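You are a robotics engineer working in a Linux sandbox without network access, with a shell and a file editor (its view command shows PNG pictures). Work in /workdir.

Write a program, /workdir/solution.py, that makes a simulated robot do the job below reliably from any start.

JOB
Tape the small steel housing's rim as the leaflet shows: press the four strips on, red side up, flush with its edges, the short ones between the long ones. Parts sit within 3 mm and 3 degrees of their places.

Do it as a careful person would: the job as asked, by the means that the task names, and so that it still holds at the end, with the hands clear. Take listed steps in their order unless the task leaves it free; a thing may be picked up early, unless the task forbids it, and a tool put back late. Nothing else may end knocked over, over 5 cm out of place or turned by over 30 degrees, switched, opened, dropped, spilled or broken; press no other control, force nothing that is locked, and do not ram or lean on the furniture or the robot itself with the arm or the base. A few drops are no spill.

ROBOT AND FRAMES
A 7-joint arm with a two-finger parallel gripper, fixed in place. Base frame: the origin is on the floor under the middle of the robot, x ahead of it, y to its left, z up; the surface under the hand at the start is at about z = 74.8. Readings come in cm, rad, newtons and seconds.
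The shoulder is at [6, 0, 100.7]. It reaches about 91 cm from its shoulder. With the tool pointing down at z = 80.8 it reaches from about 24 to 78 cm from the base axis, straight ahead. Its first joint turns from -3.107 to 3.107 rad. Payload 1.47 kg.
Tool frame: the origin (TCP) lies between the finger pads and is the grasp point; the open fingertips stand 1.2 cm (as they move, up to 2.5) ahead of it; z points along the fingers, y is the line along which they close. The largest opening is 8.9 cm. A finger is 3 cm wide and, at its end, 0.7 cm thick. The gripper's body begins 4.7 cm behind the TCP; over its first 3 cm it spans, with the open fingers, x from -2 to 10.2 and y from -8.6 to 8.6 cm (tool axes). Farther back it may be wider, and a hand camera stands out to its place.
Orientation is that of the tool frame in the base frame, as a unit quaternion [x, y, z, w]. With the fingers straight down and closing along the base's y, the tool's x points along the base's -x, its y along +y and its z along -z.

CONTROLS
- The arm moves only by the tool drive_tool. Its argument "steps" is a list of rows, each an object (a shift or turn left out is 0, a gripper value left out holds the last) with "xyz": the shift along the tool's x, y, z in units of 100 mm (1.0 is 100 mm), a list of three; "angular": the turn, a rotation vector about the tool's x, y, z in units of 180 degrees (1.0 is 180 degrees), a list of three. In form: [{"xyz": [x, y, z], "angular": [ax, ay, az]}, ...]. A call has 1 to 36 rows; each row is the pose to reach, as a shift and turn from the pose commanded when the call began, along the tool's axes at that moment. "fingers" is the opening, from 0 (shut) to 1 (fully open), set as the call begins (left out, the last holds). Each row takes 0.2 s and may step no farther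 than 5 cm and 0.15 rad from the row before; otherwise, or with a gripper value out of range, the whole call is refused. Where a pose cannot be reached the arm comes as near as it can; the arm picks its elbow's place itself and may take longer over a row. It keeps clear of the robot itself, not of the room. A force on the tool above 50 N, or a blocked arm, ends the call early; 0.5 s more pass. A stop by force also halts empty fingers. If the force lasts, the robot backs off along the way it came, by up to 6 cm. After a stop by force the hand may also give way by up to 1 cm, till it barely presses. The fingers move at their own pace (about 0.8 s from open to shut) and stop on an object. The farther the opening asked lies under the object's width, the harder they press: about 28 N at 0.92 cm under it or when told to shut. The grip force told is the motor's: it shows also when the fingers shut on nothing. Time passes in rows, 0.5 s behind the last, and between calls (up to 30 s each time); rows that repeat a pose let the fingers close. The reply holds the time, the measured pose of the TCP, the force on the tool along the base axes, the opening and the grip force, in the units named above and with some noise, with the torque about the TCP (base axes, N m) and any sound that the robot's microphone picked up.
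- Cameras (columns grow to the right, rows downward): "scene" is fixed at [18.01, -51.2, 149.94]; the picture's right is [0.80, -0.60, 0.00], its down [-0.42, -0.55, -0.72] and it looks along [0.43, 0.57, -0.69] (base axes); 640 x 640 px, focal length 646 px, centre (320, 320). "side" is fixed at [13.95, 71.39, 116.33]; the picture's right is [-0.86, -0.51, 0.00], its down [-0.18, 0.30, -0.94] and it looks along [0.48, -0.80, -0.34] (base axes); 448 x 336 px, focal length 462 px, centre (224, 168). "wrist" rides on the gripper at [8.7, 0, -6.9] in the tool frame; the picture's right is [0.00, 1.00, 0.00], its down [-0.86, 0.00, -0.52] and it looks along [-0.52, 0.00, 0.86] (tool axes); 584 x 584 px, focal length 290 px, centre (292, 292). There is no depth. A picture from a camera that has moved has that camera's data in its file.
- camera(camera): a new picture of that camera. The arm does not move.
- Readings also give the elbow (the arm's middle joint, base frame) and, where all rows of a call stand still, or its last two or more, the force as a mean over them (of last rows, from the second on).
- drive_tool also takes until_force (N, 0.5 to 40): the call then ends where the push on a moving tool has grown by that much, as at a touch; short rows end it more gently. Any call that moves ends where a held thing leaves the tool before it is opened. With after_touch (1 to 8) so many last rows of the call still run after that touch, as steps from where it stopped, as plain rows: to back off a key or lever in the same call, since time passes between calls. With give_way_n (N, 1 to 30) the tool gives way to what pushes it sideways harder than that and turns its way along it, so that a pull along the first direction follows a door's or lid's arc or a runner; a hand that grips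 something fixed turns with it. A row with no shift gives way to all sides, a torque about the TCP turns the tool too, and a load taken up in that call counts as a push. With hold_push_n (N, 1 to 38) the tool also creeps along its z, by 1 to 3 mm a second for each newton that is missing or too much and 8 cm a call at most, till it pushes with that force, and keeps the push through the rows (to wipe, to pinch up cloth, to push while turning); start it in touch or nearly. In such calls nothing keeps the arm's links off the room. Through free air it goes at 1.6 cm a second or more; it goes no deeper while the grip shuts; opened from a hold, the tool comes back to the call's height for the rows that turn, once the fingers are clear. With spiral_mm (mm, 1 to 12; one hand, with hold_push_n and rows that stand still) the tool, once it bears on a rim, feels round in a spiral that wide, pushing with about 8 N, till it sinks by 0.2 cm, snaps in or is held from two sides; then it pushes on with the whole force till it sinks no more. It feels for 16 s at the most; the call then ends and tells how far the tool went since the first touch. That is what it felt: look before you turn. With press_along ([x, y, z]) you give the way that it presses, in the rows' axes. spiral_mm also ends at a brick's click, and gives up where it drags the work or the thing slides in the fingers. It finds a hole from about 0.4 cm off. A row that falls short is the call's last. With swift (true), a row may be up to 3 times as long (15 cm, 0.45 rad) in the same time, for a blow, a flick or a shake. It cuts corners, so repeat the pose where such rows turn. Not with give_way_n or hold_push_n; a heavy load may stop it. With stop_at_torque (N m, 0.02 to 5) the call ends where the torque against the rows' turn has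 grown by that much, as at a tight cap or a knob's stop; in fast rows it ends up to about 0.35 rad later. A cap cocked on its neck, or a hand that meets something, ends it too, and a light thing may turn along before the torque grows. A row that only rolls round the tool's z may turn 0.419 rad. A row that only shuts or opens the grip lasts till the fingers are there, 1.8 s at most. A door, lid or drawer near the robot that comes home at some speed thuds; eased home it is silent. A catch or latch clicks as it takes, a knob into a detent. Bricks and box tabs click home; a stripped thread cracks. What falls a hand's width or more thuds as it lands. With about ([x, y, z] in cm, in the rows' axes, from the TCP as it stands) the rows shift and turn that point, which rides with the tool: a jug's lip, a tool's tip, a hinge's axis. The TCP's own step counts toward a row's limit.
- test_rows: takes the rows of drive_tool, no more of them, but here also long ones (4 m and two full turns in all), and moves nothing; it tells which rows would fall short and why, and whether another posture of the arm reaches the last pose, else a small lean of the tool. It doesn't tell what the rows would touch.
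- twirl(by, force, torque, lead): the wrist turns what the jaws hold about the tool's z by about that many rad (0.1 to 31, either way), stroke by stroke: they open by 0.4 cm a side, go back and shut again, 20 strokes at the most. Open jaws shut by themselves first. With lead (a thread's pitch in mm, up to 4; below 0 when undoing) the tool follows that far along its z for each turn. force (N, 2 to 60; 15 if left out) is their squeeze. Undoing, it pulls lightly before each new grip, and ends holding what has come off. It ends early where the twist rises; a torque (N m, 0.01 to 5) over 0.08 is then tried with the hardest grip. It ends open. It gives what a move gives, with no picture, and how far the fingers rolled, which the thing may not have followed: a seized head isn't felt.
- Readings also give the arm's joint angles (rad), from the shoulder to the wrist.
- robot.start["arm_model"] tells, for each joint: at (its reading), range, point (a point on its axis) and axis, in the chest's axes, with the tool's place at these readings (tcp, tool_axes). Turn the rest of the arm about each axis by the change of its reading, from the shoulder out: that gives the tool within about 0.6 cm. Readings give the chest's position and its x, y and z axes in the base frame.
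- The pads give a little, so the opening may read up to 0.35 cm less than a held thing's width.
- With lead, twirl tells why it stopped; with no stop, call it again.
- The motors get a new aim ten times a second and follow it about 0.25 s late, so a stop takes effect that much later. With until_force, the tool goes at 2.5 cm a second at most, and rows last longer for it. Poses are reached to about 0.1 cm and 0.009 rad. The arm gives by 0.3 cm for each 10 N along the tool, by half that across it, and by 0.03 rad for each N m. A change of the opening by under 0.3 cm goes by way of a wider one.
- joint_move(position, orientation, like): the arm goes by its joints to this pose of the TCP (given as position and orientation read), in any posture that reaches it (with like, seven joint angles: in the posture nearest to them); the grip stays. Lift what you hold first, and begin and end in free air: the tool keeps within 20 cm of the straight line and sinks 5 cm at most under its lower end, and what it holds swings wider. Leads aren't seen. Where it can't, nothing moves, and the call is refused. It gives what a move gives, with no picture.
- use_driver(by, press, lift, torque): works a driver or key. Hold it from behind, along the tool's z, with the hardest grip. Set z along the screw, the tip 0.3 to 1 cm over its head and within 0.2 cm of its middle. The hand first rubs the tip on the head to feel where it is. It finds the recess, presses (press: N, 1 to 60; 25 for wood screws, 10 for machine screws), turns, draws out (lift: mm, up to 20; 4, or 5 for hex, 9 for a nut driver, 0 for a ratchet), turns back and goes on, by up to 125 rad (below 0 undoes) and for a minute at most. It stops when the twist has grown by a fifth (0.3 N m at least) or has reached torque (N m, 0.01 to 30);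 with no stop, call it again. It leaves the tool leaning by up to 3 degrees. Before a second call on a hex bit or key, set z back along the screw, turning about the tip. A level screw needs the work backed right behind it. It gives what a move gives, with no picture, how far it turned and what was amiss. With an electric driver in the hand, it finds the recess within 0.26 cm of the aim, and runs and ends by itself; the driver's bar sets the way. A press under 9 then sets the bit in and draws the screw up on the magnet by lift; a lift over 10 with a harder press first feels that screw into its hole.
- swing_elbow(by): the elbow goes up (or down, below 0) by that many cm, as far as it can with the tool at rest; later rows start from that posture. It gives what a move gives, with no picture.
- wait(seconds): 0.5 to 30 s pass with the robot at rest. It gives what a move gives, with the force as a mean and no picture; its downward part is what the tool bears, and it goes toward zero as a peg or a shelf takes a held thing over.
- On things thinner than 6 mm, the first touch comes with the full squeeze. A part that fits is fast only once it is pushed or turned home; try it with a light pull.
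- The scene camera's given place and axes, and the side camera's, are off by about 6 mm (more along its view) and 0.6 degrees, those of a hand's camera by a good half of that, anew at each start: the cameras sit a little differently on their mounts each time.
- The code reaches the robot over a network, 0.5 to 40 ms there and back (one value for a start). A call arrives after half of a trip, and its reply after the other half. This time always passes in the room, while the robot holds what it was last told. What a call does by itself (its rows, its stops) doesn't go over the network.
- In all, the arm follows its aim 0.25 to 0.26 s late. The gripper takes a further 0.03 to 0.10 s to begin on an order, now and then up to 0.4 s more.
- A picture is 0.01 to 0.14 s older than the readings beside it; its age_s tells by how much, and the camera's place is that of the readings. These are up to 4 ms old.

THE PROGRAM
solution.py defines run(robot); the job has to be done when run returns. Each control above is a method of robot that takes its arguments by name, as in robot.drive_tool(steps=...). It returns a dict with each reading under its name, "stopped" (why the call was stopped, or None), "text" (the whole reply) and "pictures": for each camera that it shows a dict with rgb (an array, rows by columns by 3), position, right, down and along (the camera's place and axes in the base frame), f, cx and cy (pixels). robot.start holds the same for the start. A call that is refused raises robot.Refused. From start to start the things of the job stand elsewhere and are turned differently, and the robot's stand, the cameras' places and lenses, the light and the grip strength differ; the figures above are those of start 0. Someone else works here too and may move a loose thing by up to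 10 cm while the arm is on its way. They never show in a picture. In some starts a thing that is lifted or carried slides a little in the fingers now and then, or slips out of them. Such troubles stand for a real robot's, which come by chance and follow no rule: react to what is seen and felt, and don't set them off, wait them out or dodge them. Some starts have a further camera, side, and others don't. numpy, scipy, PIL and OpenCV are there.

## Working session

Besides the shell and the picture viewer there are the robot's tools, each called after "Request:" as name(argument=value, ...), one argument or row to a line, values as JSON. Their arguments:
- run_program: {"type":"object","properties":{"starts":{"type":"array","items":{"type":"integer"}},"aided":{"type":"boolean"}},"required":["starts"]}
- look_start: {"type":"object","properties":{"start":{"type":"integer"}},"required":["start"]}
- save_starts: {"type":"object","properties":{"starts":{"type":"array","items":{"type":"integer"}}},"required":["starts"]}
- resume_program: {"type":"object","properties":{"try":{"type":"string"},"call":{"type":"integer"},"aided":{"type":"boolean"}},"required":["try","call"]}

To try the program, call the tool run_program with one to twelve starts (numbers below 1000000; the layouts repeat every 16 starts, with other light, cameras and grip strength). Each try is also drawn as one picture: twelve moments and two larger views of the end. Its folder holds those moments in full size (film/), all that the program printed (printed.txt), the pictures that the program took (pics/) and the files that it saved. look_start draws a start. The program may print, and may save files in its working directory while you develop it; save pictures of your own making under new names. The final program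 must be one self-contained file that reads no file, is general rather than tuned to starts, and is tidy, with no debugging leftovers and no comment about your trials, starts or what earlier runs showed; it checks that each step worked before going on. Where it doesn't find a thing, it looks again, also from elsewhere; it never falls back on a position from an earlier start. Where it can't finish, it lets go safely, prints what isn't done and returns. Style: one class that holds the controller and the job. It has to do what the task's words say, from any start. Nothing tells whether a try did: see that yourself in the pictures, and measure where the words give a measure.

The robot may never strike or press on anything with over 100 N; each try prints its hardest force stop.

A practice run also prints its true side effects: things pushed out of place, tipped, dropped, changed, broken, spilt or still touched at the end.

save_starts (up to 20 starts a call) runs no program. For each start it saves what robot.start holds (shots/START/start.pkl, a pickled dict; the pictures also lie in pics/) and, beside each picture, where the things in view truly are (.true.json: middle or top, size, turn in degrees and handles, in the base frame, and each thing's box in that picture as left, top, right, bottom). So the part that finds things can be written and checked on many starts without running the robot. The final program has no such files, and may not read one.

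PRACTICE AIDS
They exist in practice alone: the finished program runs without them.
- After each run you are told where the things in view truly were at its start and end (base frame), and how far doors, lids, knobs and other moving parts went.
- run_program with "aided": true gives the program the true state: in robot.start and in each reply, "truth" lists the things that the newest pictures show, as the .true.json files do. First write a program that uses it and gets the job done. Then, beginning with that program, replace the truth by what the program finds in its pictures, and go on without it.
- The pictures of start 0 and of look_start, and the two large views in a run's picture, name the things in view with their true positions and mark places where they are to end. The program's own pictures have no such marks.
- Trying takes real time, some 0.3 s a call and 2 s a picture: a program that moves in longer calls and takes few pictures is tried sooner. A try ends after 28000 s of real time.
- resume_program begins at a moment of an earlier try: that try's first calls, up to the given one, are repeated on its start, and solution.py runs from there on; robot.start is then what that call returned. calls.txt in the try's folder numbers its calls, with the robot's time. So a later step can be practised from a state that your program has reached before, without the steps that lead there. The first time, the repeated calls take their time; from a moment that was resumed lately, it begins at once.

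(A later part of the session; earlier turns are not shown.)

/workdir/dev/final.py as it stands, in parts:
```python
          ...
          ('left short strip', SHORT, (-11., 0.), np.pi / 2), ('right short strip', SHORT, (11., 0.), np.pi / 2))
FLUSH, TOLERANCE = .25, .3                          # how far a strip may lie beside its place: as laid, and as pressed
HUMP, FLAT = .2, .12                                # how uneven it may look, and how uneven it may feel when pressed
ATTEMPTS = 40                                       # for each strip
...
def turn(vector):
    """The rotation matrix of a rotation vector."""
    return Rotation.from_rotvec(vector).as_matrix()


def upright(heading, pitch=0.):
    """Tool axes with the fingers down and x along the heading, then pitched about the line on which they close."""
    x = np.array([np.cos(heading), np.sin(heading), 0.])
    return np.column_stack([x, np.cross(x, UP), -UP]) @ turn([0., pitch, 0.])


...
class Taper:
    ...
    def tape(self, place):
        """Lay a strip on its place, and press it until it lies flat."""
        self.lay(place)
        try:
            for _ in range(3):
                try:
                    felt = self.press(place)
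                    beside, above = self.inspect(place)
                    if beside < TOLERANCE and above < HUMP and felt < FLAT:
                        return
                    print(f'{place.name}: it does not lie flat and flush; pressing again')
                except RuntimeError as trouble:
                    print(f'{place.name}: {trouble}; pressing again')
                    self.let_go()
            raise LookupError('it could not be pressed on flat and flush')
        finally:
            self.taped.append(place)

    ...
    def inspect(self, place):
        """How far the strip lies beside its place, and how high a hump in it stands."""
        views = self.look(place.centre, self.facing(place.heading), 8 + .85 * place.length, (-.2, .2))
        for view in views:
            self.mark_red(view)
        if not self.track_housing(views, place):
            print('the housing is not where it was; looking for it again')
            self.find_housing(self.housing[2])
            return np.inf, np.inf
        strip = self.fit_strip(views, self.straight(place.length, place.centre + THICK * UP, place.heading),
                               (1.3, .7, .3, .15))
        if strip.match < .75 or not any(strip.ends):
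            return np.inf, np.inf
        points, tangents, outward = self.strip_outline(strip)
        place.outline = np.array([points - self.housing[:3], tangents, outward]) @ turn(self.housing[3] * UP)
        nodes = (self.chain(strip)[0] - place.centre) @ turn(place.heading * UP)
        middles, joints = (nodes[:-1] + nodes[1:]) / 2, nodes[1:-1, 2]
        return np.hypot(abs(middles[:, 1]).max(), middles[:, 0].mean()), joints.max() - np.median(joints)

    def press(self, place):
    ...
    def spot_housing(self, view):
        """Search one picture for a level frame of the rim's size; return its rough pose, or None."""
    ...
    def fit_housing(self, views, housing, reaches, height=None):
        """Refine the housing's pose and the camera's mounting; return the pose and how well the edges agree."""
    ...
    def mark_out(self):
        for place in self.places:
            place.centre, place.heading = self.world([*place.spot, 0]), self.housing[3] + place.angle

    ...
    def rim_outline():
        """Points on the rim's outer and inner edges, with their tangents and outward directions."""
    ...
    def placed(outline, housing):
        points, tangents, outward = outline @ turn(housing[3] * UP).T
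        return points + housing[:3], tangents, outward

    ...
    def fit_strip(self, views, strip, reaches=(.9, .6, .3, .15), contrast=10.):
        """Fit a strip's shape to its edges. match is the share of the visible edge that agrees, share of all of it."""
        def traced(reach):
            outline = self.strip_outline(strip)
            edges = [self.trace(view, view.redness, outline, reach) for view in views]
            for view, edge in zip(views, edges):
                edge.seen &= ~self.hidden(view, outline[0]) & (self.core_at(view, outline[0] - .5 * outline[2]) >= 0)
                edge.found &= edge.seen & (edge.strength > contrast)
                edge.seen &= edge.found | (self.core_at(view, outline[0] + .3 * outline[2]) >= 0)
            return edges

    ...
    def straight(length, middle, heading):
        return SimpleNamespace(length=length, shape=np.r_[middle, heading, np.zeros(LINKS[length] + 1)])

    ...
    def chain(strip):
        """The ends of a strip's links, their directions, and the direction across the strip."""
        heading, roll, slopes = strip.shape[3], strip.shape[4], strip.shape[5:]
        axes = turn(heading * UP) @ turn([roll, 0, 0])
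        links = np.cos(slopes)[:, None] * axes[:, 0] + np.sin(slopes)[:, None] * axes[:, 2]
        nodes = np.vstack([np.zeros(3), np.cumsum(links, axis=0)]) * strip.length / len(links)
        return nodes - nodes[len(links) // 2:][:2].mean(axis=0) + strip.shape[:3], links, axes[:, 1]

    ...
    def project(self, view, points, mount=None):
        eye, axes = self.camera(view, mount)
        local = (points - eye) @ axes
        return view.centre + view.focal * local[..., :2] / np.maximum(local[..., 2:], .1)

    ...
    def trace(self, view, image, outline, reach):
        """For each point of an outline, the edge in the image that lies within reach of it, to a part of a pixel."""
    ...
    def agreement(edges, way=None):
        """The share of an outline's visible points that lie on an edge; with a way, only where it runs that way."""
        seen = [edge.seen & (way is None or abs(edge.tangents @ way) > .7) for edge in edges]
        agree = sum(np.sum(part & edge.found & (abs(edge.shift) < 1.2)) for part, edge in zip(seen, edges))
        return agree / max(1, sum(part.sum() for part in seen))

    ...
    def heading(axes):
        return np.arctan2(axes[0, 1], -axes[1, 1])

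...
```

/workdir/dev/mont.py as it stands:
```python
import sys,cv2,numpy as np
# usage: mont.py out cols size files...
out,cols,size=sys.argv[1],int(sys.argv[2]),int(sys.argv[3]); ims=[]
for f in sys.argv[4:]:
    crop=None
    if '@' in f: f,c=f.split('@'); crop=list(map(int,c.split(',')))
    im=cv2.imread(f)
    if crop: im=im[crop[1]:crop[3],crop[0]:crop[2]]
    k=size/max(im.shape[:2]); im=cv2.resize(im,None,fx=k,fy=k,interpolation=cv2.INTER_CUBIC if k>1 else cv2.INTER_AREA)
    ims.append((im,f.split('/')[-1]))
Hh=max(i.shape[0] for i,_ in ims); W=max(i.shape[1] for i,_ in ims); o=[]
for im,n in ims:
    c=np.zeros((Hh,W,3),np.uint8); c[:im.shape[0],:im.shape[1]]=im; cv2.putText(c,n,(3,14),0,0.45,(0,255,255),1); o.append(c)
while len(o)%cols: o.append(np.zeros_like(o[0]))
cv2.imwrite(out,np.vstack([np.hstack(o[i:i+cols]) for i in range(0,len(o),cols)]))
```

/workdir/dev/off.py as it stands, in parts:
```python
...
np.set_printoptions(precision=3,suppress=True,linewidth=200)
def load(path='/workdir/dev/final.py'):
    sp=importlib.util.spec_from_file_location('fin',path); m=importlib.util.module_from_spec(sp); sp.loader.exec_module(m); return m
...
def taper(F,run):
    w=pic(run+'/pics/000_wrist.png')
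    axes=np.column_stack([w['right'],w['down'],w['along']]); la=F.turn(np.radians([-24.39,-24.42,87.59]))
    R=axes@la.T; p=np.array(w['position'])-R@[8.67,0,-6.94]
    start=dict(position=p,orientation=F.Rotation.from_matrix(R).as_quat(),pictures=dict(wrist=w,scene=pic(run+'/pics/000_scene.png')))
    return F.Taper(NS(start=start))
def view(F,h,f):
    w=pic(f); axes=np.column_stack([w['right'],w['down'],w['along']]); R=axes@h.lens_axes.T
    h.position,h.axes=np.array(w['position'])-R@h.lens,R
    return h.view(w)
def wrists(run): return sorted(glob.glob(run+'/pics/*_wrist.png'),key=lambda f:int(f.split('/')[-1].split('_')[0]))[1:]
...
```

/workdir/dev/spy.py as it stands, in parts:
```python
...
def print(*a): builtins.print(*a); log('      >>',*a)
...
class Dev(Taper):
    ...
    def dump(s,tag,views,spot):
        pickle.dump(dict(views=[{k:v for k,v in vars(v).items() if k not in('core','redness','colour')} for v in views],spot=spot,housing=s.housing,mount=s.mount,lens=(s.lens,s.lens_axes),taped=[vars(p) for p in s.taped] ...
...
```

View /tmp/ends.png

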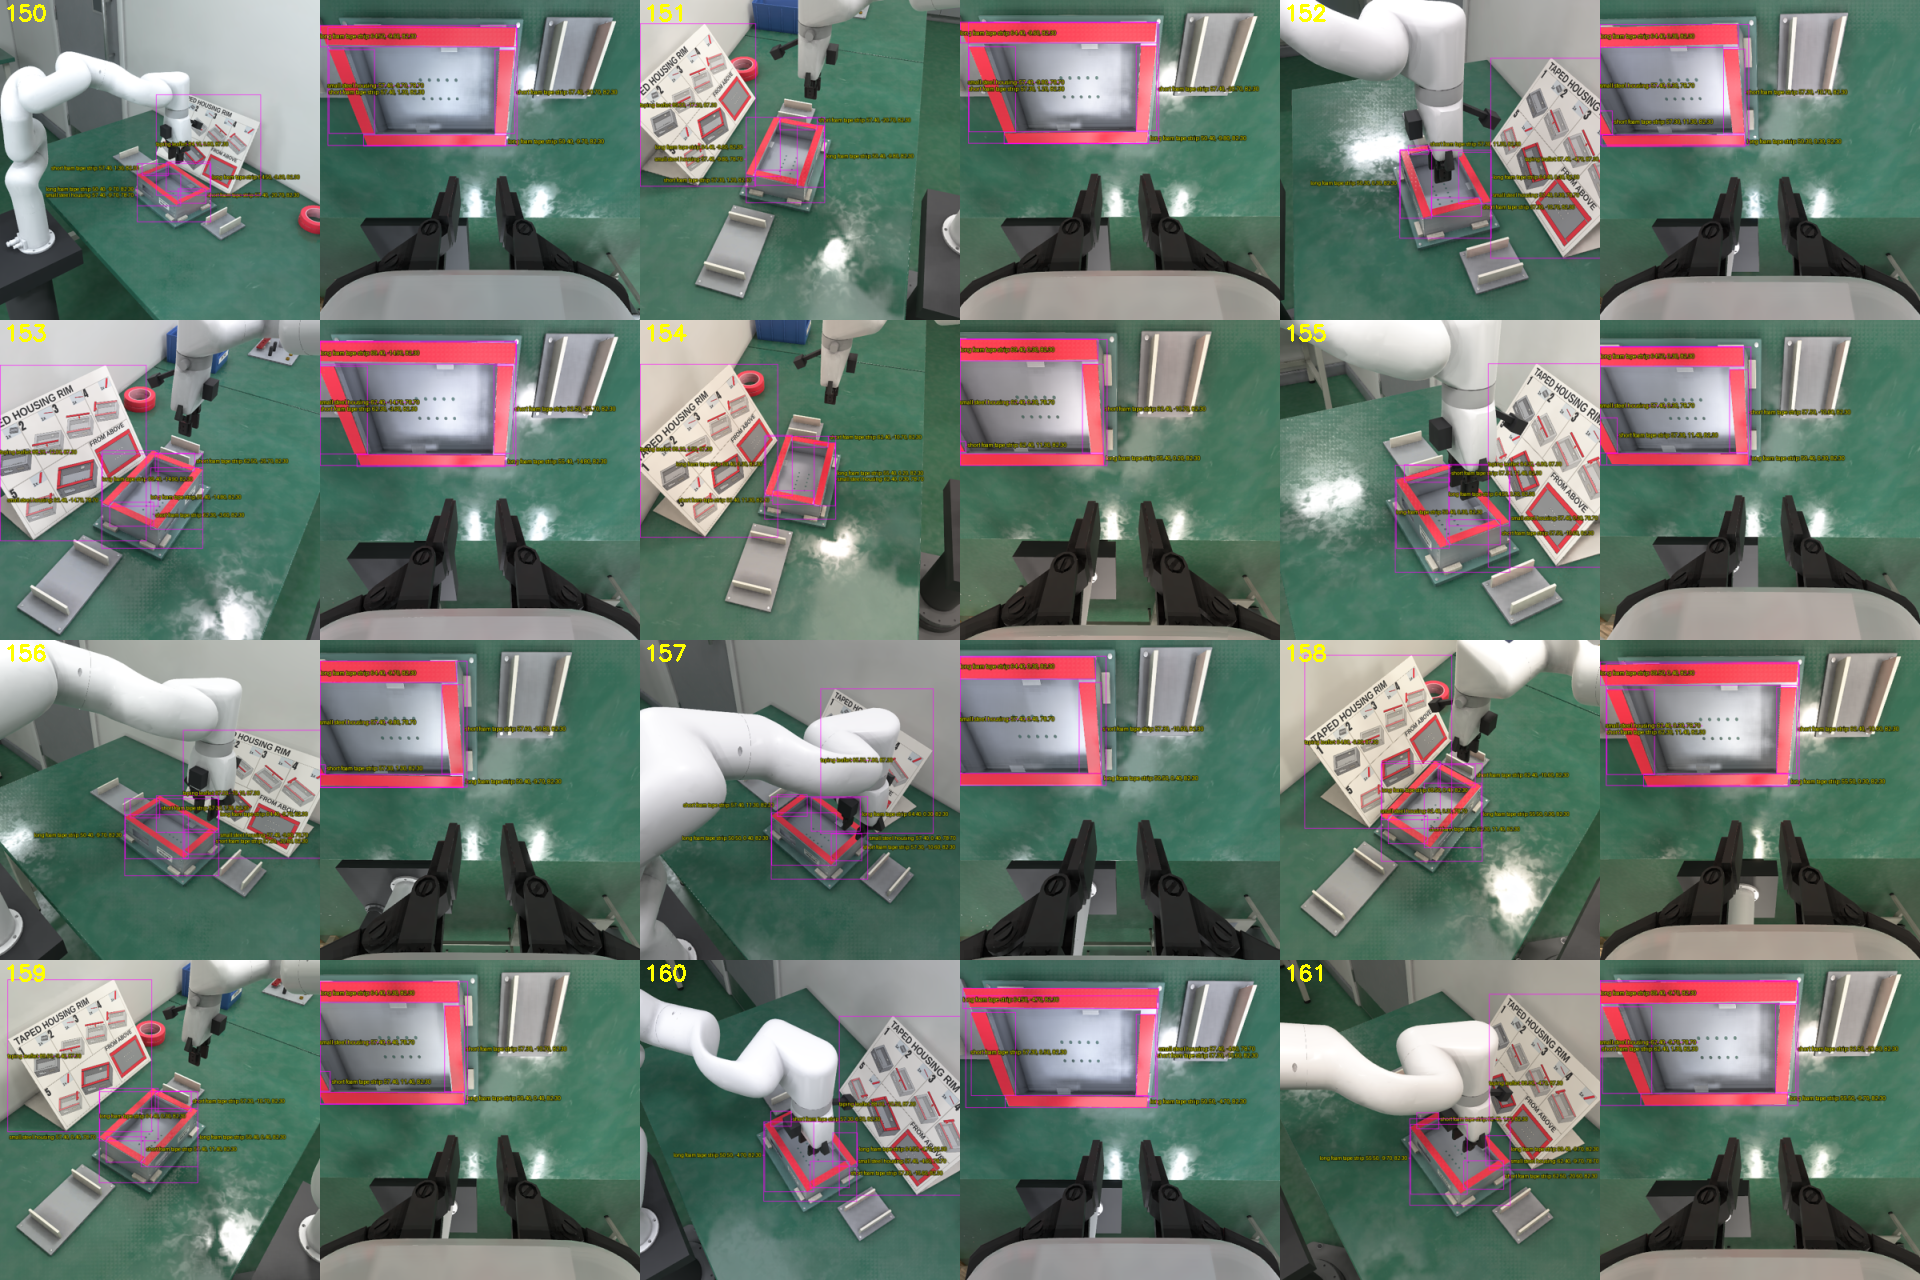

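Request:
run_program(
  starts=[162,163,164,165,166,167,168,169,170,171,172,173],
)

```text
start 162: the program ran to its end; ended at 398 s after 293 calls; force stops 0; side effects: none; picture: runs/096_start162/film.png
truly, at the start (base frame, cm): long foam tape strip middle [63.9, 20.1, 77.7], turned -90.0 degrees; long foam tape strip middle [69.9, 18.5, 77.7], turned -90.0 degrees; short foam tape strip middle [63.8, -32.5, 78.1], turned -91.0 degrees; short foam tape strip middle [69.8, -32.9, 78.1], turned -89.0 degrees
truly, at the end (base frame, cm): long foam tape strip middle [55.4, -9.7, 82.3], turned -90.0 degrees; long foam tape strip middle [69.5, -9.6, 82.3], turned -90.0 degrees; short foam tape strip middle [62.3, 1.3, 82.3], turned 180.0 degrees; short foam tape strip middle [62.4, -20.8, 82.3], turned 0.0 degrees; small steel housing middle [62.4, -9.7, 78.7], turned -90.0 degrees; taping leaflet middle [89.7, -11.2, 87.3], turned -87.0 degrees
all four strips are on

start 163: the program ran to its end; ended at 397 s after 303 calls; force stops 0; side effects: none; picture: runs/096_start163/film.png
truly, at the start (base frame, cm): long foam tape strip middle [63.9, 20.1, 77.7], turned -90.0 degrees; long foam tape strip middle [69.9, 18.5, 77.7], turned -90.0 degrees; short foam tape strip middle [63.8, -32.5, 78.1], turned -91.0 degrees; short foam tape strip middle [69.8, -32.9, 78.1], turned -89.0 degrees
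truly, at the end (base frame, cm): long foam tape strip middle [55.4, -9.5, 82.3], turned -91.0 degrees; long foam tape strip middle [69.4, -9.7, 82.3], turned -90.0 degrees; short foam tape strip middle [62.4, 1.5, 82.3], turned 180.0 degrees; short foam tape strip middle [62.4, -20.6, 82.3], turned 0.0 degrees; small steel housing middle [62.4, -9.6, 78.7], turned -90.0 degrees; taping leaflet middle [87.4, 0.0, 87.3], turned -86.0 degrees
all four strips are on

start 164: the program ran to its end; ended at 617 s after 438 calls; force stops 0; side effects: none; picture: runs/096_start164/film.png
truly, at the start (base frame, cm): long foam tape strip middle [58.9, 30.1, 77.7], turned -90.0 degrees; long foam tape strip middle [64.9, 28.5, 77.7], turned -90.0 degrees; short foam tape strip middle [58.8, -22.5, 78.1], turned -91.0 degrees; short foam tape strip middle [64.8, -22.9, 78.1], turned -88.0 degrees; small steel housing middle [57.3, 0.3, 78.7], turned -90.0 degrees
truly, at the end (base frame, cm): long foam tape strip middle [64.4, 0.3, 82.3], turned -91.0 degrees; long foam tape strip middle [50.4, 0.5, 82.3], turned -90.0 degrees; short foam tape strip middle [57.4, -10.7, 82.3], turned 180.0 degrees; short foam tape strip middle [57.7, 11.2, 82.3], turned 180.0 degrees; small steel housing middle [57.3, 0.3, 78.7], turned -90.0 degrees; taping leaflet middle [83.4, 0.2, 87.3], turned -90.0 degrees
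near long strip: it does not lie flat and flush; pressing again
near long strip: it does not lie flat and flush; pressing again
near long strip: it does not lie flat and flush; pressing again
near long strip: it could not be pressed on flat and flush
far long strip: it is not flush with the rim; laying it again
not done: near long strip

start 165: the program ran to its end; ended at 387 s after 289 calls; force stops 0; side effects: none; picture: runs/096_start165/film.png
truly, at the start (base frame, cm): long foam tape strip middle [63.9, 20.1, 77.7], turned -90.0 degrees; long foam tape strip middle [69.9, 18.5, 77.7], turned -90.0 degrees; short foam tape strip middle [63.8, -32.5, 78.1], turned -91.0 degrees; short foam tape strip middle [69.8, -32.9, 78.1], turned -88.0 degrees; small steel housing middle [62.3, -9.7, 78.7], turned -90.0 degrees
truly, at the end (base frame, cm): long foam tape strip middle [55.4, -9.7, 82.3], turned -90.0 degrees; long foam tape strip middle [69.3, -9.7, 82.3], turned -90.0 degrees; short foam tape strip middle [62.3, 1.4, 82.3], turned -180.0 degrees; short foam tape strip middle [62.5, -20.6, 82.3], turned 1.0 degrees; small steel housing middle [62.4, -9.6, 78.7], turned -90.0 degrees; taping leaflet middle [87.3, -18.8, 87.3], turned -82.0 degrees
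all four strips are on

start 166: the program ran to its end; ended at 766 s after 475 calls; force stops 0; side effects: none; picture: runs/096_start166/film.png
truly, at the start (base frame, cm): long foam tape strip middle [58.9, 20.1, 77.7], turned -90.0 degrees; long foam tape strip middle [64.9, 18.5, 77.7], turned -90.0 degrees; short foam tape strip middle [58.8, -32.5, 78.1], turned -91.0 degrees; short foam tape strip middle [64.8, -32.9, 78.1], turned -88.0 degrees; small steel housing middle [57.3, -9.7, 78.7], turned -90.0 degrees
truly, at the end (base frame, cm): long foam tape strip middle [50.4, -9.8, 82.3], turned -89.0 degrees; long foam tape strip middle [64.3, -9.7, 82.3], turned -90.0 degrees; short foam tape strip middle [57.4, 1.3, 82.3], turned -180.0 degrees; short foam tape strip middle [57.4, -20.7, 82.3], turned -180.0 degrees; small steel housing middle [57.4, -9.7, 78.7], turned -90.0 degrees; taping leaflet middle [84.1, 0.9, 87.3], turned -84.0 degrees
near long strip: the strip slipped out of the fingers; trying again
near long strip: it is not flush with the rim; laying it again
far long strip: it is not flush with the rim; laying it again
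far long strip: the strip slipped out of the fingers; trying again
far long strip: the strip does not come off; trying again
left short strip: the strip slipped out of the fingers; trying again
left short strip: the strip slipped out of the fingers; trying again
all four strips are on

start 167: the program ran to its end; ended at 393 s after 297 calls; force stops 0; side effects: none; picture: runs/096_start167/film.png
truly, at the start (base frame, cm): long foam tape strip middle [58.9, 20.1, 77.7], turned -90.0 degrees; long foam tape strip middle [64.9, 18.5, 77.7], turned -90.0 degrees; short foam tape strip middle [58.8, -32.5, 78.1], turned -91.0 degrees; short foam tape strip middle [64.8, -32.9, 78.1], turned -88.0 degrees; small steel housing middle [57.3, -9.7, 78.7], turned -90.0 degrees
truly, at the end (base frame, cm): long foam tape strip middle [50.4, -9.6, 82.3], turned -90.0 degrees; long foam tape strip middle [64.4, -9.7, 82.3], turned -90.0 degrees; short foam tape strip middle [57.4, 1.3, 82.3], turned 180.0 degrees; short foam tape strip middle [57.4, -20.7, 82.3], turned 0.0 degrees; small steel housing middle [57.4, -9.7, 78.7], turned -90.0 degrees; taping leaflet middle [89.0, -17.2, 87.3], turned -93.0 degrees
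all four strips are on

start 168: the program ran to its end; ended at 394 s after 298 calls; force stops 0; side effects: none; picture: runs/096_start168/film.png
truly, at the start (base frame, cm): long foam tape strip middle [58.9, 30.1, 77.7], turned -90.0 degrees; long foam tape strip middle [64.9, 28.5, 77.7], turned -90.0 degrees; short foam tape strip middle [58.8, -22.5, 78.1], turned -91.0 degrees; short foam tape strip middle [64.8, -22.9, 78.1], turned -89.0 degrees; small steel housing middle [57.3, 0.3, 78.7], turned -90.0 degrees
truly, at the end (base frame, cm): long foam tape strip middle [50.4, 0.4, 82.3], turned -90.0 degrees; long foam tape strip middle [64.4, 0.3, 82.3], turned -90.0 degrees; short foam tape strip middle [57.3, 11.4, 82.3], turned 180.0 degrees; short foam tape strip middle [57.3, -10.6, 82.3], turned 0.0 degrees; small steel housing middle [57.4, 0.4, 78.7], turned -90.0 degrees; taping leaflet middle [87.4, -4.7, 87.3], turned -91.0 degrees
all four strips are on

start 169: the program ran to its end; ended at 1027 s after 551 calls; force stops 0; side effects: none; picture: runs/096_start169/film.png
truly, at the start (base frame, cm): long foam tape strip middle [63.9, 15.1, 77.7], turned -90.0 degrees; long foam tape strip middle [69.9, 13.5, 77.7], turned -90.0 degrees; short foam tape strip middle [63.8, -37.5, 78.1], turned -91.0 degrees; short foam tape strip middle [69.8, -37.9, 78.1], turned -88.0 degrees; small steel housing middle [62.3, -14.7, 78.7], turned -90.0 degrees
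truly, at the end (base frame, cm): long foam tape strip middle [55.5, -14.5, 82.3], turned -90.0 degrees; long foam tape strip middle [69.4, -14.8, 82.3], turned -91.0 degrees; short foam tape strip middle [62.4, -3.7, 82.3], turned 180.0 degrees; short foam tape strip middle [62.4, -25.7, 82.3], turned 0.0 degrees; small steel housing middle [62.4, -14.6, 78.7], turned -90.0 degrees; taping leaflet middle [88.2, -12.0, 87.3], turned -101.0 degrees
near long strip: the strip slipped out of the fingers; trying again
near long strip: the strip slipped out of the fingers; trying again
near long strip: it is not flush with the rim; laying it again
all four strips are on

start 170: the program ran to its end; ended at 394 s after 297 calls; force stops 0; side effects: none; picture: runs/096_start170/film.png
truly, at the start (base frame, cm): long foam tape strip middle [63.9, 30.1, 77.7], turned -90.0 degrees; long foam tape strip middle [69.9, 28.5, 77.7], turned -90.0 degrees; short foam tape strip middle [63.8, -22.5, 78.1], turned -91.0 degrees; short foam tape strip middle [69.8, -22.9, 78.1], turned -88.0 degrees
truly, at the end (base frame, cm): long foam tape strip middle [55.4, 0.3, 82.3], turned -90.0 degrees; long foam tape strip middle [69.4, 0.5, 82.3], turned -90.0 degrees; short foam tape strip middle [62.4, 11.4, 82.3], turned 180.0 degrees; short foam tape strip middle [62.4, -10.7, 82.3], turned 0.0 degrees; small steel housing middle [62.4, 0.3, 78.7], turned -90.0 degrees; taping leaflet middle [89.2, 2.5, 87.3], turned -103.0 degrees
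all four strips are on

start 171: the program ran to its end; ended at 470 s after 337 calls; force stops 0; side effects: none; picture: runs/096_start171/film.png
truly, at the start (base frame, cm): long foam tape strip middle [58.9, 30.1, 77.7], turned -90.0 degrees; long foam tape strip middle [64.9, 28.5, 77.7], turned -90.0 degrees; short foam tape strip middle [58.8, -22.5, 78.1], turned -91.0 degrees; short foam tape strip middle [64.8, -22.9, 78.1], turned -88.0 degrees; small steel housing middle [57.3, 0.3, 78.7], turned -90.0 degrees
truly, at the end (base frame, cm): long foam tape strip middle [50.5, 0.4, 82.3], turned -90.0 degrees; long foam tape strip middle [64.5, 0.4, 82.3], turned -90.0 degrees; short foam tape strip middle [57.4, 11.3, 82.3], turned -180.0 degrees; short foam tape strip middle [57.4, -10.8, 82.3], turned -1.0 degrees; small steel housing middle [57.4, 0.3, 78.7], turned -90.0 degrees; taping leaflet middle [84.3, -0.8, 87.3], turned -97.0 degrees
near long strip: it is not flush with the rim; laying it again
all four strips are on

start 172: the program ran to its end; ended at 714 s after 439 calls; force stops 0; side effects: none; picture: runs/096_start172/film.png
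truly, at the start (base frame, cm): long foam tape strip middle [58.9, 20.1, 77.7], turned -90.0 degrees; long foam tape strip middle [64.9, 18.5, 77.7], turned -90.0 degrees; short foam tape strip middle [58.8, -32.5, 78.1], turned -91.0 degrees; short foam tape strip middle [64.8, -32.9, 78.1], turned -89.0 degrees
truly, at the end (base frame, cm): long foam tape strip middle [50.4, -10.0, 82.3], turned -90.0 degrees; long foam tape strip middle [64.3, -9.8, 82.3], turned -89.0 degrees; short foam tape strip middle [57.2, 1.3, 82.3], turned -180.0 degrees; short foam tape strip middle [57.4, -20.7, 82.3], turned 0.0 degrees; small steel housing middle [57.3, -9.7, 78.7], turned -90.0 degrees; taping leaflet middle [87.0, -19.2, 87.3], turned -90.0 degrees
near long strip: the strip slipped out of the fingers; trying again
near long strip: the strip slipped out of the fingers; trying again
near long strip: it is not flush with the rim; laying it again
far long strip: the strip slipped out of the fingers; trying again
all four strips are on

start 173: the program ran to its end; ended at 397 s after 297 calls; force stops 0; side effects: none; picture: runs/096_start173/film.png
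truly, at the start (base frame, cm): long foam tape strip middle [58.9, 30.1, 77.7], turned -90.0 degrees; long foam tape strip middle [64.9, 28.5, 77.7], turned -90.0 degrees; short foam tape strip middle [58.8, -22.5, 78.1], turned -91.0 degrees; short foam tape strip middle [64.8, -22.9, 78.1], turned -88.0 degrees; small steel housing middle [57.3, 0.3, 78.7], turned -90.0 degrees
truly, at the end (base frame, cm): long foam tape strip middle [50.3, 0.3, 82.3], turned -90.0 degrees; long foam tape strip middle [64.4, 0.4, 82.3], turned -90.0 degrees; short foam tape strip middle [57.4, 11.4, 82.3], turned -180.0 degrees; short foam tape strip middle [57.5, -10.6, 82.3], turned 0.0 degrees; small steel housing middle [57.4, 0.4, 78.7], turned -90.0 degrees; taping leaflet middle [85.5, 7.8, 87.3], turned -99.0 degrees
all four strips are on
```

```bash
cd /workdir/dev && cat > t_re.py <<'E'
from off import *
F=load(); run=sys.argv[1]; h=taper(F,run); W=wrists(run)
def cal(W):
    h.mount=np.zeros(6); V=[view(F,h,f) for f in W[:9]]
    c=h.spot_housing(V[0]); c[3]-=np.pi*(c[3]>0)
    g,m=h.fit_housing(V[:1],c,(1.,.6,.3)); g0=g
    for z in (None,82.2):
        g,m=h.fit_housing(V,g0,(.9,.5,.25,.12,.1),z); E=[h.trace(v,v.colour,h.placed(h.rim_outline(),g),.1) for v in V]
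        print('cal',g,round(m,2),h.mount,np.round([h.agreement([e]) for e in E],2))
    h.housing=g; h.mark_out()
cal(W)
num=lambda f:int(f.split('/')[-1].split('_')[0])
groups=[]
for f in W[9:]:
    if groups and num(f)-num(groups[-1][-1])<=2: groups[-1].append(f)
    else: groups.append([f])
for gr in groups:
    V=[view(F,h,f) for f in gr[:2]]
    if len(gr) in (2,5,8):
        e=np.mean([v.eye+v.axes[:,2]*0 for v in V],0)
        def aim(v):
            return v.eye-(v.eye[2]-82.2)*(F.UP+.21*F.upright(h.heading(v.tool[1]))[:,0])
        a=np.mean([aim(v) for v in V],0); k=int(np.argmin([np.linalg.norm(p.centre-a) for p in h.places])); place=h.places[k]
        if np.linalg.norm(place.centre-a)>6: print([num(f) for f in gr],'elsewhere'); continue
        h.taped=h.places[:k]
        h.look=lambda *a,**k:V; h.find_housing=lambda *a:print('LOST')
        r=h.inspect(place)
        s=h.fit_strip(V,h.straight(place.length,place.centre+.2*F.UP,place.heading),(1.3,.7,.3,.15))
        n=(h.chain(s)[0]-place.centre)@F.turn(place.heading*F.UP)
        print([num(f) for f in gr[:2]],place.name,np.round(r,2),'x',n[:,0].mean().round(2),'y',n[:,1].round(2)[[0,-1]],'z',n[:,2].round(2),round(s.match,2),h.housing[:2],np.degrees(h.housing[3]).round(2),s.shape[:2])
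    else: print([num(f) for f in gr])
E
python t_re.py ../runs/096_start164 > /tmp/a1.txt & python t_re.py ../runs/096_start172 > /tmp/a2.txt; wait; cat /tmp/a1.txt; echo; cat /tmp/a2.txt; head -40 ../runs/096_start164/calls.txt | tr '\n' ';'
```

```text
cal [57.422  0.369 81.701 -1.57 ] 0.92 [ 0.008 -0.261  0.378 -0.002  0.     0.005] [0.95 0.92 0.9  0.96 0.91 0.93 1.   0.9  0.9 ]
cal [57.422  0.369 82.2   -1.57 ] 0.92 [ 0.008 -0.003 -0.049 -0.002  0.     0.005] [0.94 0.92 0.9  0.95 0.91 0.93 1.   0.9  0.9 ]
[36, 38, 40]
[69, 71] near long strip [0.21 0.21] x -0.21 y [-0.01 -0.01] z [0.21 0.21 0.15 0.3  0.24 0.38 0.48 0.15] 1.0 [57.392  0.371] -89.91 [50.385  0.572]
[121, 123] near long strip [0.24 0.2 ] x -0.24 y [-0.01 -0.  ] z [0.13 0.12 0.08 0.12 0.11 0.29 0.33 0.2 ] 1.0 [57.427  0.348] -89.9 [50.418  0.572]
[171, 173] near long strip [0.22 0.27] x -0.22 y [-0.   -0.03] z [0.23 0.25 0.21 0.21 0.24 0.41 0.52 0.19] 1.0 [57.45   0.352] -89.87 [50.436  0.556]
[219, 221] near long strip [0.22 0.29] x -0.22 y [-0.   -0.01] z [0.19 0.22 0.18 0.19 0.21 0.36 0.51 0.16] 1.0 [57.468  0.36 ] -89.9 [50.462  0.565]
[230, 232, 234, 236]
[239, 241, 243, 245, 247] elsewhere
[250, 252, 254]
[272, 274] far long strip [0.18 0.04] x 0.08 y [-0.07 -0.16] z [ 0.08  0.05  0.   -0.02 -0.03  0.02  0.01  0.34] 1.0 [57.503  0.347] -89.81 [64.389  0.283]
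[306, 308] far long strip [0.23 0.1 ] x -0.12 y [ 0.21 -0.1 ] z [0.21 0.17 0.22 0.23 0.29 0.35 0.28 0.15] 1.0 [57.453  0.315] -90.26 [64.513  0.404]
[352, 354] far long strip [0.22 0.1 ] x -0.11 y [ 0.21 -0.07] z [0.16 0.11 0.11 0.13 0.14 0.22 0.11 0.14] 1.0 [57.493  0.333] -90.27 [64.564  0.411]
[379, 381] left short strip [0.25 0.07] x 0.25 y [-0.04 -0.05] z [0.24 0.35 0.36 0.23 0.21 0.25] 1.0 [57.474  0.311] -90.23 [57.765 11.262]
[414, 416] left short strip [0.25 0.08] x 0.24 y [-0.07 -0.07] z [0.17 0.26 0.2  0.15 0.16 0.22] 1.0 [57.469  0.33 ] -90.24 [57.757 11.263]
[448, 450] right short strip [0.14 0.  ] x 0.11 y [0.09 0.08] z [0.17 0.06 0.06 0.01 0.06 0.11] 0.96 [57.469  0.314] -90.23 [ 57.529 -10.601]
[483, 485] right short strip [0.14 0.1 ] x 0.11 y [0.05 0.08] z [0.15 0.21 0.12 0.08 0.1  0.14] 0.95 [57.481  0.278] -90.19 [ 57.555 -10.656]

cal [57.341 -9.808 82.63  -1.572] 0.96 [-0.075  0.413  0.078  0.002  0.     0.005] [0.97 1.   0.94 1.   0.97 0.99 0.99 0.91 0.93]
cal [57.341 -9.808 82.2   -1.572] 0.96 [-0.074  0.189  0.445  0.002  0.     0.005] [0.97 1.   0.94 1.   0.97 0.99 0.99 0.91 0.93]
[36, 38, 40]
[56, 58] elsewhere
[61]
[82, 84, 86]
[116, 118, 120]
[144]
[147, 149] elsewhere
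[175, 177, 179, 181]
[184]
[203, 205] near long strip [0.23 0.12] x 0.23 y [-0.05  0.01] z [0.06 0.03 0.03 0.02 0.02 0.14 0.15 0.22] 1.0 [57.319 -9.86 ] -89.97 [ 50.296 -10.092]
[250, 252] near long strip [0.25 0.12] x 0.24 y [-0.03  0.01] z [0.17 0.17 0.15 0.16 0.15 0.27 0.29 0.25] 1.0 [57.343 -9.861] -89.89 [ 50.332 -10.12 ]
[271, 273, 275]
[302, 304] far long strip [0.2  0.07] x 0.17 y [-0.11  0.11] z [0.16 0.17 0.13 0.14 0.09 0.21 0.11 0.26] 1.0 [57.332 -9.787] -89.73 [64.333 -9.924]
[348, 350] far long strip [0.18 0.02] x 0.14 y [-0.09  0.13] z [ 0.13  0.07  0.06  0.05  0.04  0.07 -0.03  0.34] 1.0 [57.429 -9.767] -89.95 [64.448 -9.905]
[383, 385] left short strip [0.13 0.13] x -0.13 y [ 0.03 -0.02] z [0.23 0.55 0.39 0.37 0.46 0.43] 1.0 [57.412 -9.757] -89.82 [57.247  1.248]
[417, 419] left short strip [0.13 0.02] x -0.12 y [0.06 0.03] z [0.12 0.15 0.13 0.13 0.13 0.13] 1.0 [57.394 -9.809] -89.71 [57.219  1.233]
[448, 450] right short strip [0.05 0.04] x 0.02 y [-0.05 -0.03] z [0.15 0.22 0.21 0.15 0.14 0.18] 1.0 [57.391 -9.81 ] -89.8 [ 57.453 -20.851]
[483, 485] right short strip [0.07 0.01] x 0.02 y [-0.06 -0.07] z [0.13 0.06 0.04 0.02 0.05 0.06] 0.95 [57.39  -9.783] -89.68 [ 57.468 -20.851]
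1 1.8 s drive_tool;2 5.9 s joint_move;3 7.0 s drive_tool;4 7.1 s camera;5 11.6 s drive_tool;6 11.6 s camera;7 13.6 s drive_tool;8 13.6 s camera;9 15.6 s drive_tool;10 15.6 s camera;11 19.1 s drive_tool;12 19.2 s camera;13 21.4 s drive_tool;14 21.4 s camera;15 22.9 s drive_tool;16 24.9 s drive_tool;17 26.1 s drive_tool;18 29.8 s drive_tool;19 30.9 s drive_tool;20 32.1 s drive_tool;21 33.4 s drive_tool;22 37.0 s drive_tool;23 37.0 s camera;24 39.0 s drive_tool;25 39.0 s camera;26 41.0 s drive_tool;27 41.0 s camera;28 45.0 s drive_tool;29 45.1 s camera;30 46.8 s drive_tool;31 46.9 s camera;32 48.6 s drive_tool;33 48.7 s camera;34 51.4 s drive_tool;35 53.0 s drive_tool;36 57.8 s drive_tool;37 59.0 s drive_tool;38 60.5 s drive_tool;39 62.3 s drive_tool;40 65.0 s drive_tool;
```

View /workdir/runs/096_start164/film.png

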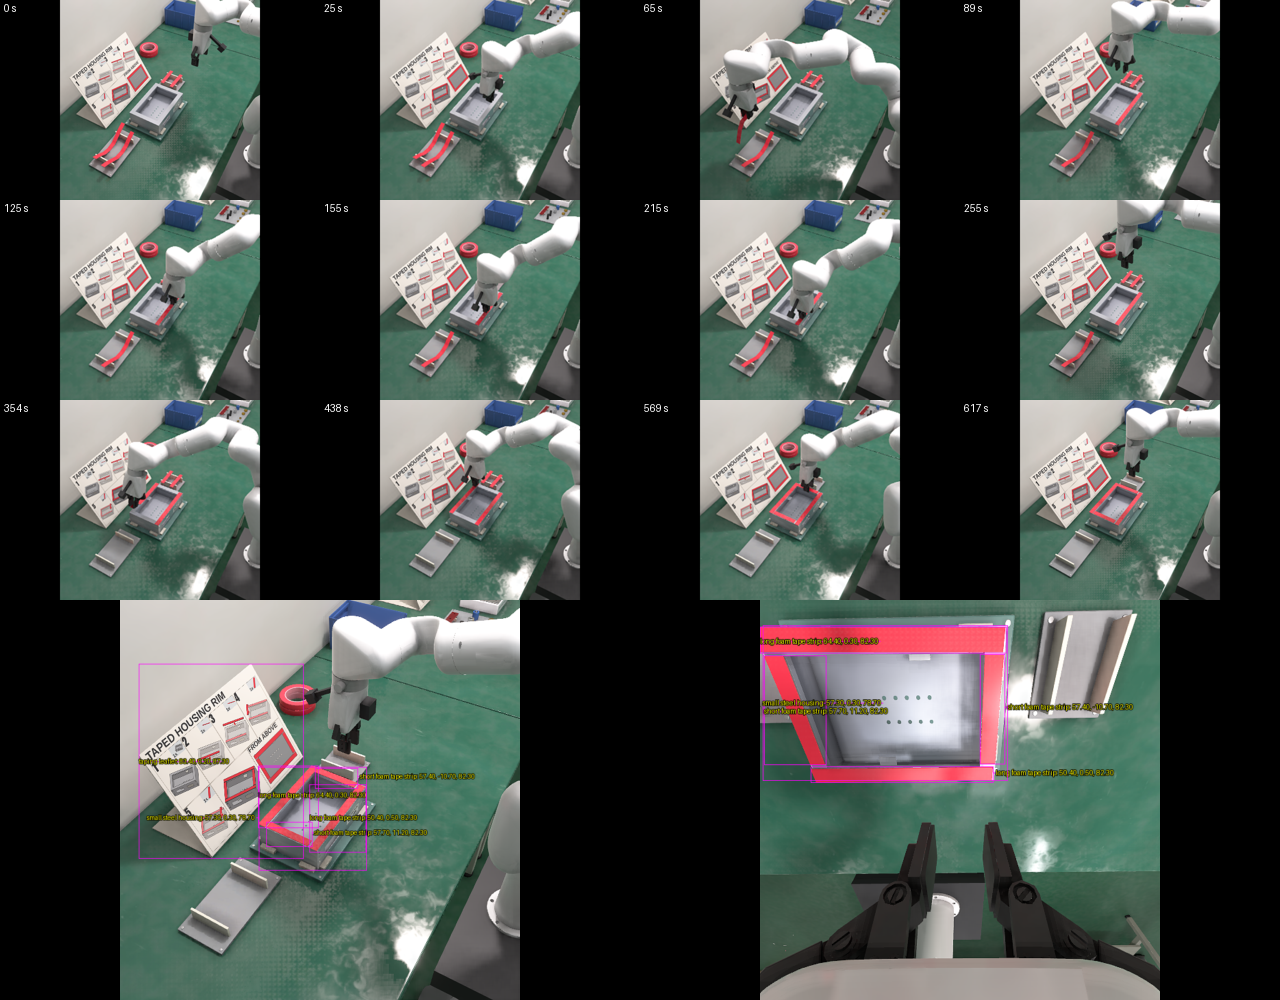

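```bash
cd /workdir/dev && python mont.py /tmp/m.png 2 640 ../runs/096_start164/pics/{171,173}_wrist.png@100,0,484,384 ../runs/096_start164/pics/{379,381}_wrist.png@100,0,484,384; python - <<'E'
import re,glob,numpy as np
E=[]
for f in sorted(glob.glob('/workdir/runs/09[134]_*/log.txt')):
    felt=None
    for l in open(f):
        if 'felt' in l: felt=float(l.split()[-1])
        m=re.search(r'INSPECT (\w+ \w+) strip \[(.*?)\].*seen \[(.*?)\].*true \(array\(\[(.*?)\]\), \S+, \[(.*?)\]',l)
        if m:
            r=np.array(m[2].split(),float); s=np.array(m[3].split(),float); t=np.array(m[4].split(','),float)
            if np.isfinite(r[0]): E.append(np.r_[r,np.linalg.norm(s),np.linalg.norm(t),float(m[5].split(',')[1]),-1 if felt is None else felt,'/093' in f])
            felt=None
E=np.array(E); P=E[E[:,5]>=0]; L=E[(E[:,5]<0)&(E[:,6]==0)]
print('pressed',len(P),'visual hump pct',np.percentile(P[:,1],[50,90,99,100]),'felt',np.percentile(P[:,5],[50,90,100]),'true top',np.unique(P[:,4]))
A=L[(L[:,0]<.25)&(L[:,1]<.2)]; print('laid',len(L),'accepted',len(A),[(t,int((A[:,2]>t).sum())) for t in (.14,.16,.17,.18,.2)])
E
```

```text
pressed 80 visual hump pct [0.055 0.091 0.12  0.12 ] felt [0.02 0.03 0.04] true top [82.4]
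laid 89 accepted 80 [(0.14, 8), (0.16, 5), (0.17, 2), (0.18, 1), (0.2, 0)]
```

View /tmp/m.png

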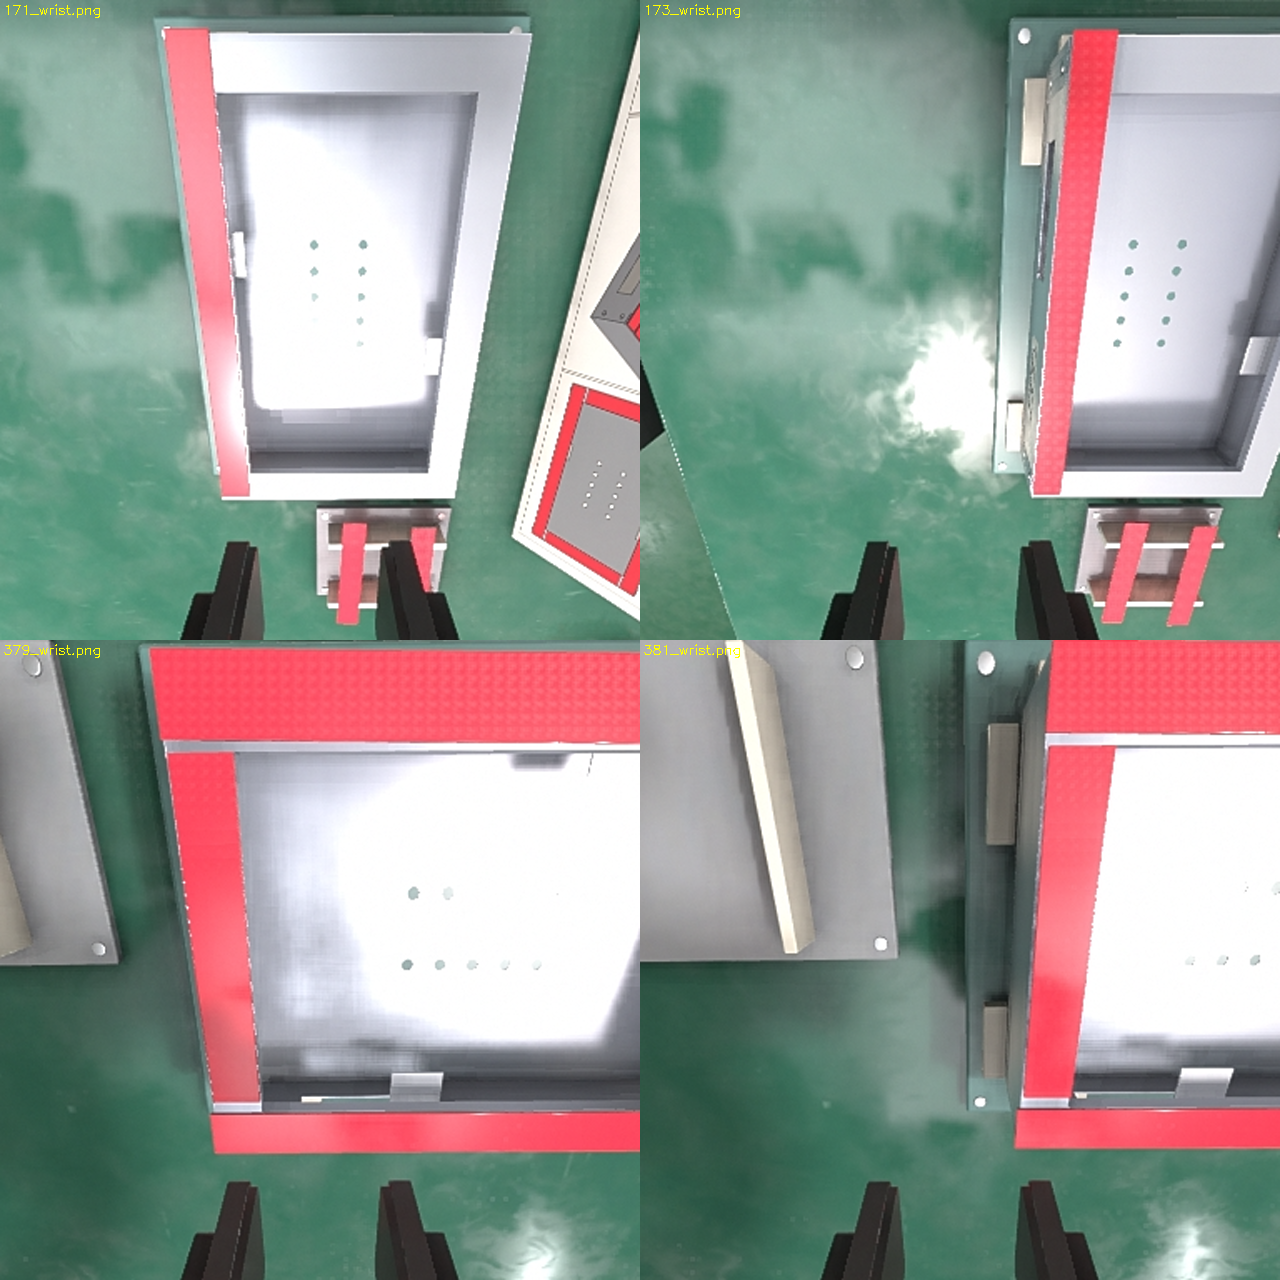

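```bash
cd /workdir/dev && cat > t_g.py <<'E'
from off import *
import pickle
src=open('final.py').read()
a="edge.found &= edge.seen & (edge.strength > contrast)\n"
assert a in src
open('/tmp/fv.py','w').write(src.replace(a,a+"""                if getattr(self,'pale',0):
                    red = map_coordinates(view.redness, self.project(view, outline[0] - .4 * outline[2])[:, ::-1].T, order=1)
                    edge.seen &= ~((red < self.pale * np.median(red)) & (map_coordinates(view.colour[...,0], self.project(view, outline[0] - .4 * outline[2])[:, ::-1].T, order=1)>200) & (red>20))
                    edge.found &= edge.seen
"""))
F=load('/tmp/fv.py'); out=[]
num=lambda f:int(f.split('/')[-1].split('_')[0])
for run in sys.argv[2:]:
    h=taper(F,run); W=wrists(run)
    V=[view(F,h,f) for f in W[:9]]
    c=h.spot_housing(V[0]); c[3]-=np.pi*(c[3]>0)
    g,m=h.fit_housing(V[:1],c,(1.,.6,.3)); h.housing,m=h.fit_housing(V,g,(.9,.5,.25,.12,.1),82.2); h.mark_out()
    groups=[]
    for f in W[9:]:
        if groups and num(f)-num(groups[-1][-1])<=2: groups[-1].append(f)
        else: groups.append([f])
    for gr in groups:
        if len(gr) not in (2,5,8): continue
        V=[view(F,h,f) for f in gr[:2]]
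        a=np.mean([v.eye-(v.eye[2]-82.2)*(F.UP+.21*F.upright(h.heading(v.tool[1]))[:,0]) for v in V],0); k=int(np.argmin([np.linalg.norm(p.centre-a) for p in h.places])); place=h.places[k]
        if np.linalg.norm(place.centre-a)>6: continue
        h.taped=h.places[:k]; h.look=lambda *a,**k:V; h.find_housing=lambda *a:None; h.pale=0
        if not np.isfinite(h.inspect(place)[0]): continue
        row=[]
        for h.pale in (0,.6,.8):
            s=h.fit_strip(V,h.straight(place.length,place.centre+.2*F.UP,place.heading),(1.3,.7,.3,.15))
            n=(h.chain(s)[0]-place.centre)@F.turn(place.heading*F.UP)
            row.append([n[:,0].mean(),n[:,1].mean(),n[1:-1,2].max()-np.median(n[1:-1,2]),s.match])
        out.append((run[-3:],num(gr[0]),k,np.array(row)))
pickle.dump(out,open(sys.argv[1],'wb'))
E
python t_g.py /tmp/g1.pkl ../runs/095_* >/dev/null & python t_g.py /tmp/g2.pkl ../runs/096_* > /dev/null; wait
python - <<'E'
import pickle,numpy as np
np.set_printoptions(precision=2,suppress=True,linewidth=200)
O=pickle.load(open('/tmp/g1.pkl','rb'))+pickle.load(open('/tmp/g2.pkl','rb'))
last={(o[0],o[2]):o for o in O}; P=np.array([o[3] for o in last.values()])
print(len(P),'pressed hump pct\n',np.percentile(P[:,:,2],[50,90,97,100],axis=0),'\nmatch min',P[:,:,3].min(0))
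c=np.linalg.norm(P[:,0,:2],axis=1); print([(t,int((c>t).sum())) for t in (.14,.16,.17,.18,.2,.22)])
for k in range(4): Q=np.array([o[3][0,:2] for o in last.values() if o[2]==k]); print(k,Q.mean(0),Q.std(0))
for o in O:
    if o[0]=='164' or (last[o[0],o[2]] is o and o[3][:,2].max()>.11): print(o[:3],o[3][:,2],o[3][:,0],o[3][:,3])
E
```

```text
95 pressed hump pct
 [[0.05 0.05 0.05]
 [0.1  0.1  0.1 ]
 [0.13 0.13 0.13]
 [0.3  0.3  0.3 ]] 
match min [0.95 0.96 0.96]
[(0.14, 17), (0.16, 12), (0.17, 10), (0.18, 6), (0.2, 3), (0.22, 3)]
0 [-0.    0.01] [0.1  0.06]
1 [0.01 0.05] [0.09 0.06]
2 [-0.01  0.01] [0.09 0.05]
3 [0.01 0.01] [0.07 0.05]
('152', 323, 3) [0.16 0.17 0.17] [-0.1 -0.1 -0.1] [0.99 1.   1.  ]
('162', 64, 0) [0.12 0.12 0.12] [-0.01 -0.01 -0.01] [1. 1. 1.]
('163', 204, 1) [0.1  0.1  0.14] [0.15 0.15 0.15] [1. 1. 1.]
('164', 69, 0) [0.2 0.2 0.2] [-0.22 -0.22 -0.22] [1. 1. 1.]
('164', 121, 0) [0.2  0.2  0.21] [-0.24 -0.24 -0.24] [1. 1. 1.]
('164', 171, 0) [0.27 0.27 0.28] [-0.22 -0.22 -0.22] [1. 1. 1.]
('164', 219, 0) [0.3 0.3 0.3] [-0.22 -0.22 -0.22] [1. 1. 1.]
('164', 272, 1) [0.03 0.03 0.04] [0.08 0.08 0.08] [1. 1. 1.]
('164', 306, 1) [0.1 0.1 0.1] [-0.12 -0.12 -0.12] [1. 1. 1.]
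('164', 352, 1) [0.1 0.1 0.1] [-0.11 -0.11 -0.11] [1. 1. 1.]
('164', 379, 2) [0.07 0.07 0.07] [0.25 0.25 0.25] [1. 1. 1.]
('164', 414, 2) [0.08 0.08 0.08] [0.24 0.24 0.24] [1. 1. 1.]
('164', 448, 3) [0.01 0.01 0.01] [0.1  0.11 0.11] [0.96 0.97 0.97]
('164', 483, 3) [0.1  0.1  0.11] [0.11 0.11 0.11] [0.95 0.96 0.96]
('167', 157, 1) [0.13 0.13 0.12] [-0.07 -0.07 -0.08] [1. 1. 1.]
('169', 481, 1) [0.12 0.12 0.09] [0.11 0.11 0.11] [1. 1. 1.]
('172', 250, 0) [0.12 0.12 0.13] [0.25 0.25 0.25] [1. 1. 1.]
```

```bash
cd /workdir/dev && python - <<'E'
s=open('final.py').read()
def rep(a,b,n=1):
    global s
    assert s.count(a)==n,(s.count(a),a); s=s.replace(a,b)
rep("FLUSH, TOLERANCE = .25, .3                          # how far a strip may lie beside its place: as laid, and as pressed\n",
    "TOLERANCE = .3                                      # how far a finished strip may lie beside its place\n"
    "CENTRED, FLUSH = .18, .25                           # how far its middle, and any link, may be off before pressing\n")
rep("""                    beside, above = self.inspect(place)
                    if beside < TOLERANCE and above < HUMP and felt < FLAT:
""","""                    middle, _, hump = self.inspect(place)
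                    if middle < TOLERANCE and hump < HUMP and felt < FLAT:
""")
rep("""                beside, above = self.inspect(place)
                if beside < FLUSH and above < HUMP:
""","""                middle, worst, hump = self.inspect(place)
                if middle < CENTRED and worst < FLUSH and hump < HUMP:
""")
rep('"""How far the strip lies beside its place, and how high a hump in it stands."""',
    '"""How far the strip\'s middle and its worst link lie beside their places, and how high a hump in it stands."""')
rep("8 + .85 * place.length, (-.2, .2))","8 + .85 * place.length)")
rep("return np.inf, np.inf\n","return np.inf, np.inf, np.inf\n",2)
rep("""        return np.hypot(abs(middles[:, 1]).max(), middles[:, 0].mean()), joints.max() - np.median(joints)
""","""        along, aside, _ = middles.mean(axis=0)
        return np.hypot(along, aside), np.hypot(along, abs(middles[:, 1]).max()), joints.max() - np.median(joints)
""")
open('final.py','w').write(s)
E
awk 'length>120{print FILENAME": "FNR}' final.py; cp final.py final_v6.py; cd .. && cat dev/final.py dev/spy.py > solution.py && python -c "import ast;ast.parse(open('solution.py').read())"
```

```text
(no output)
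```

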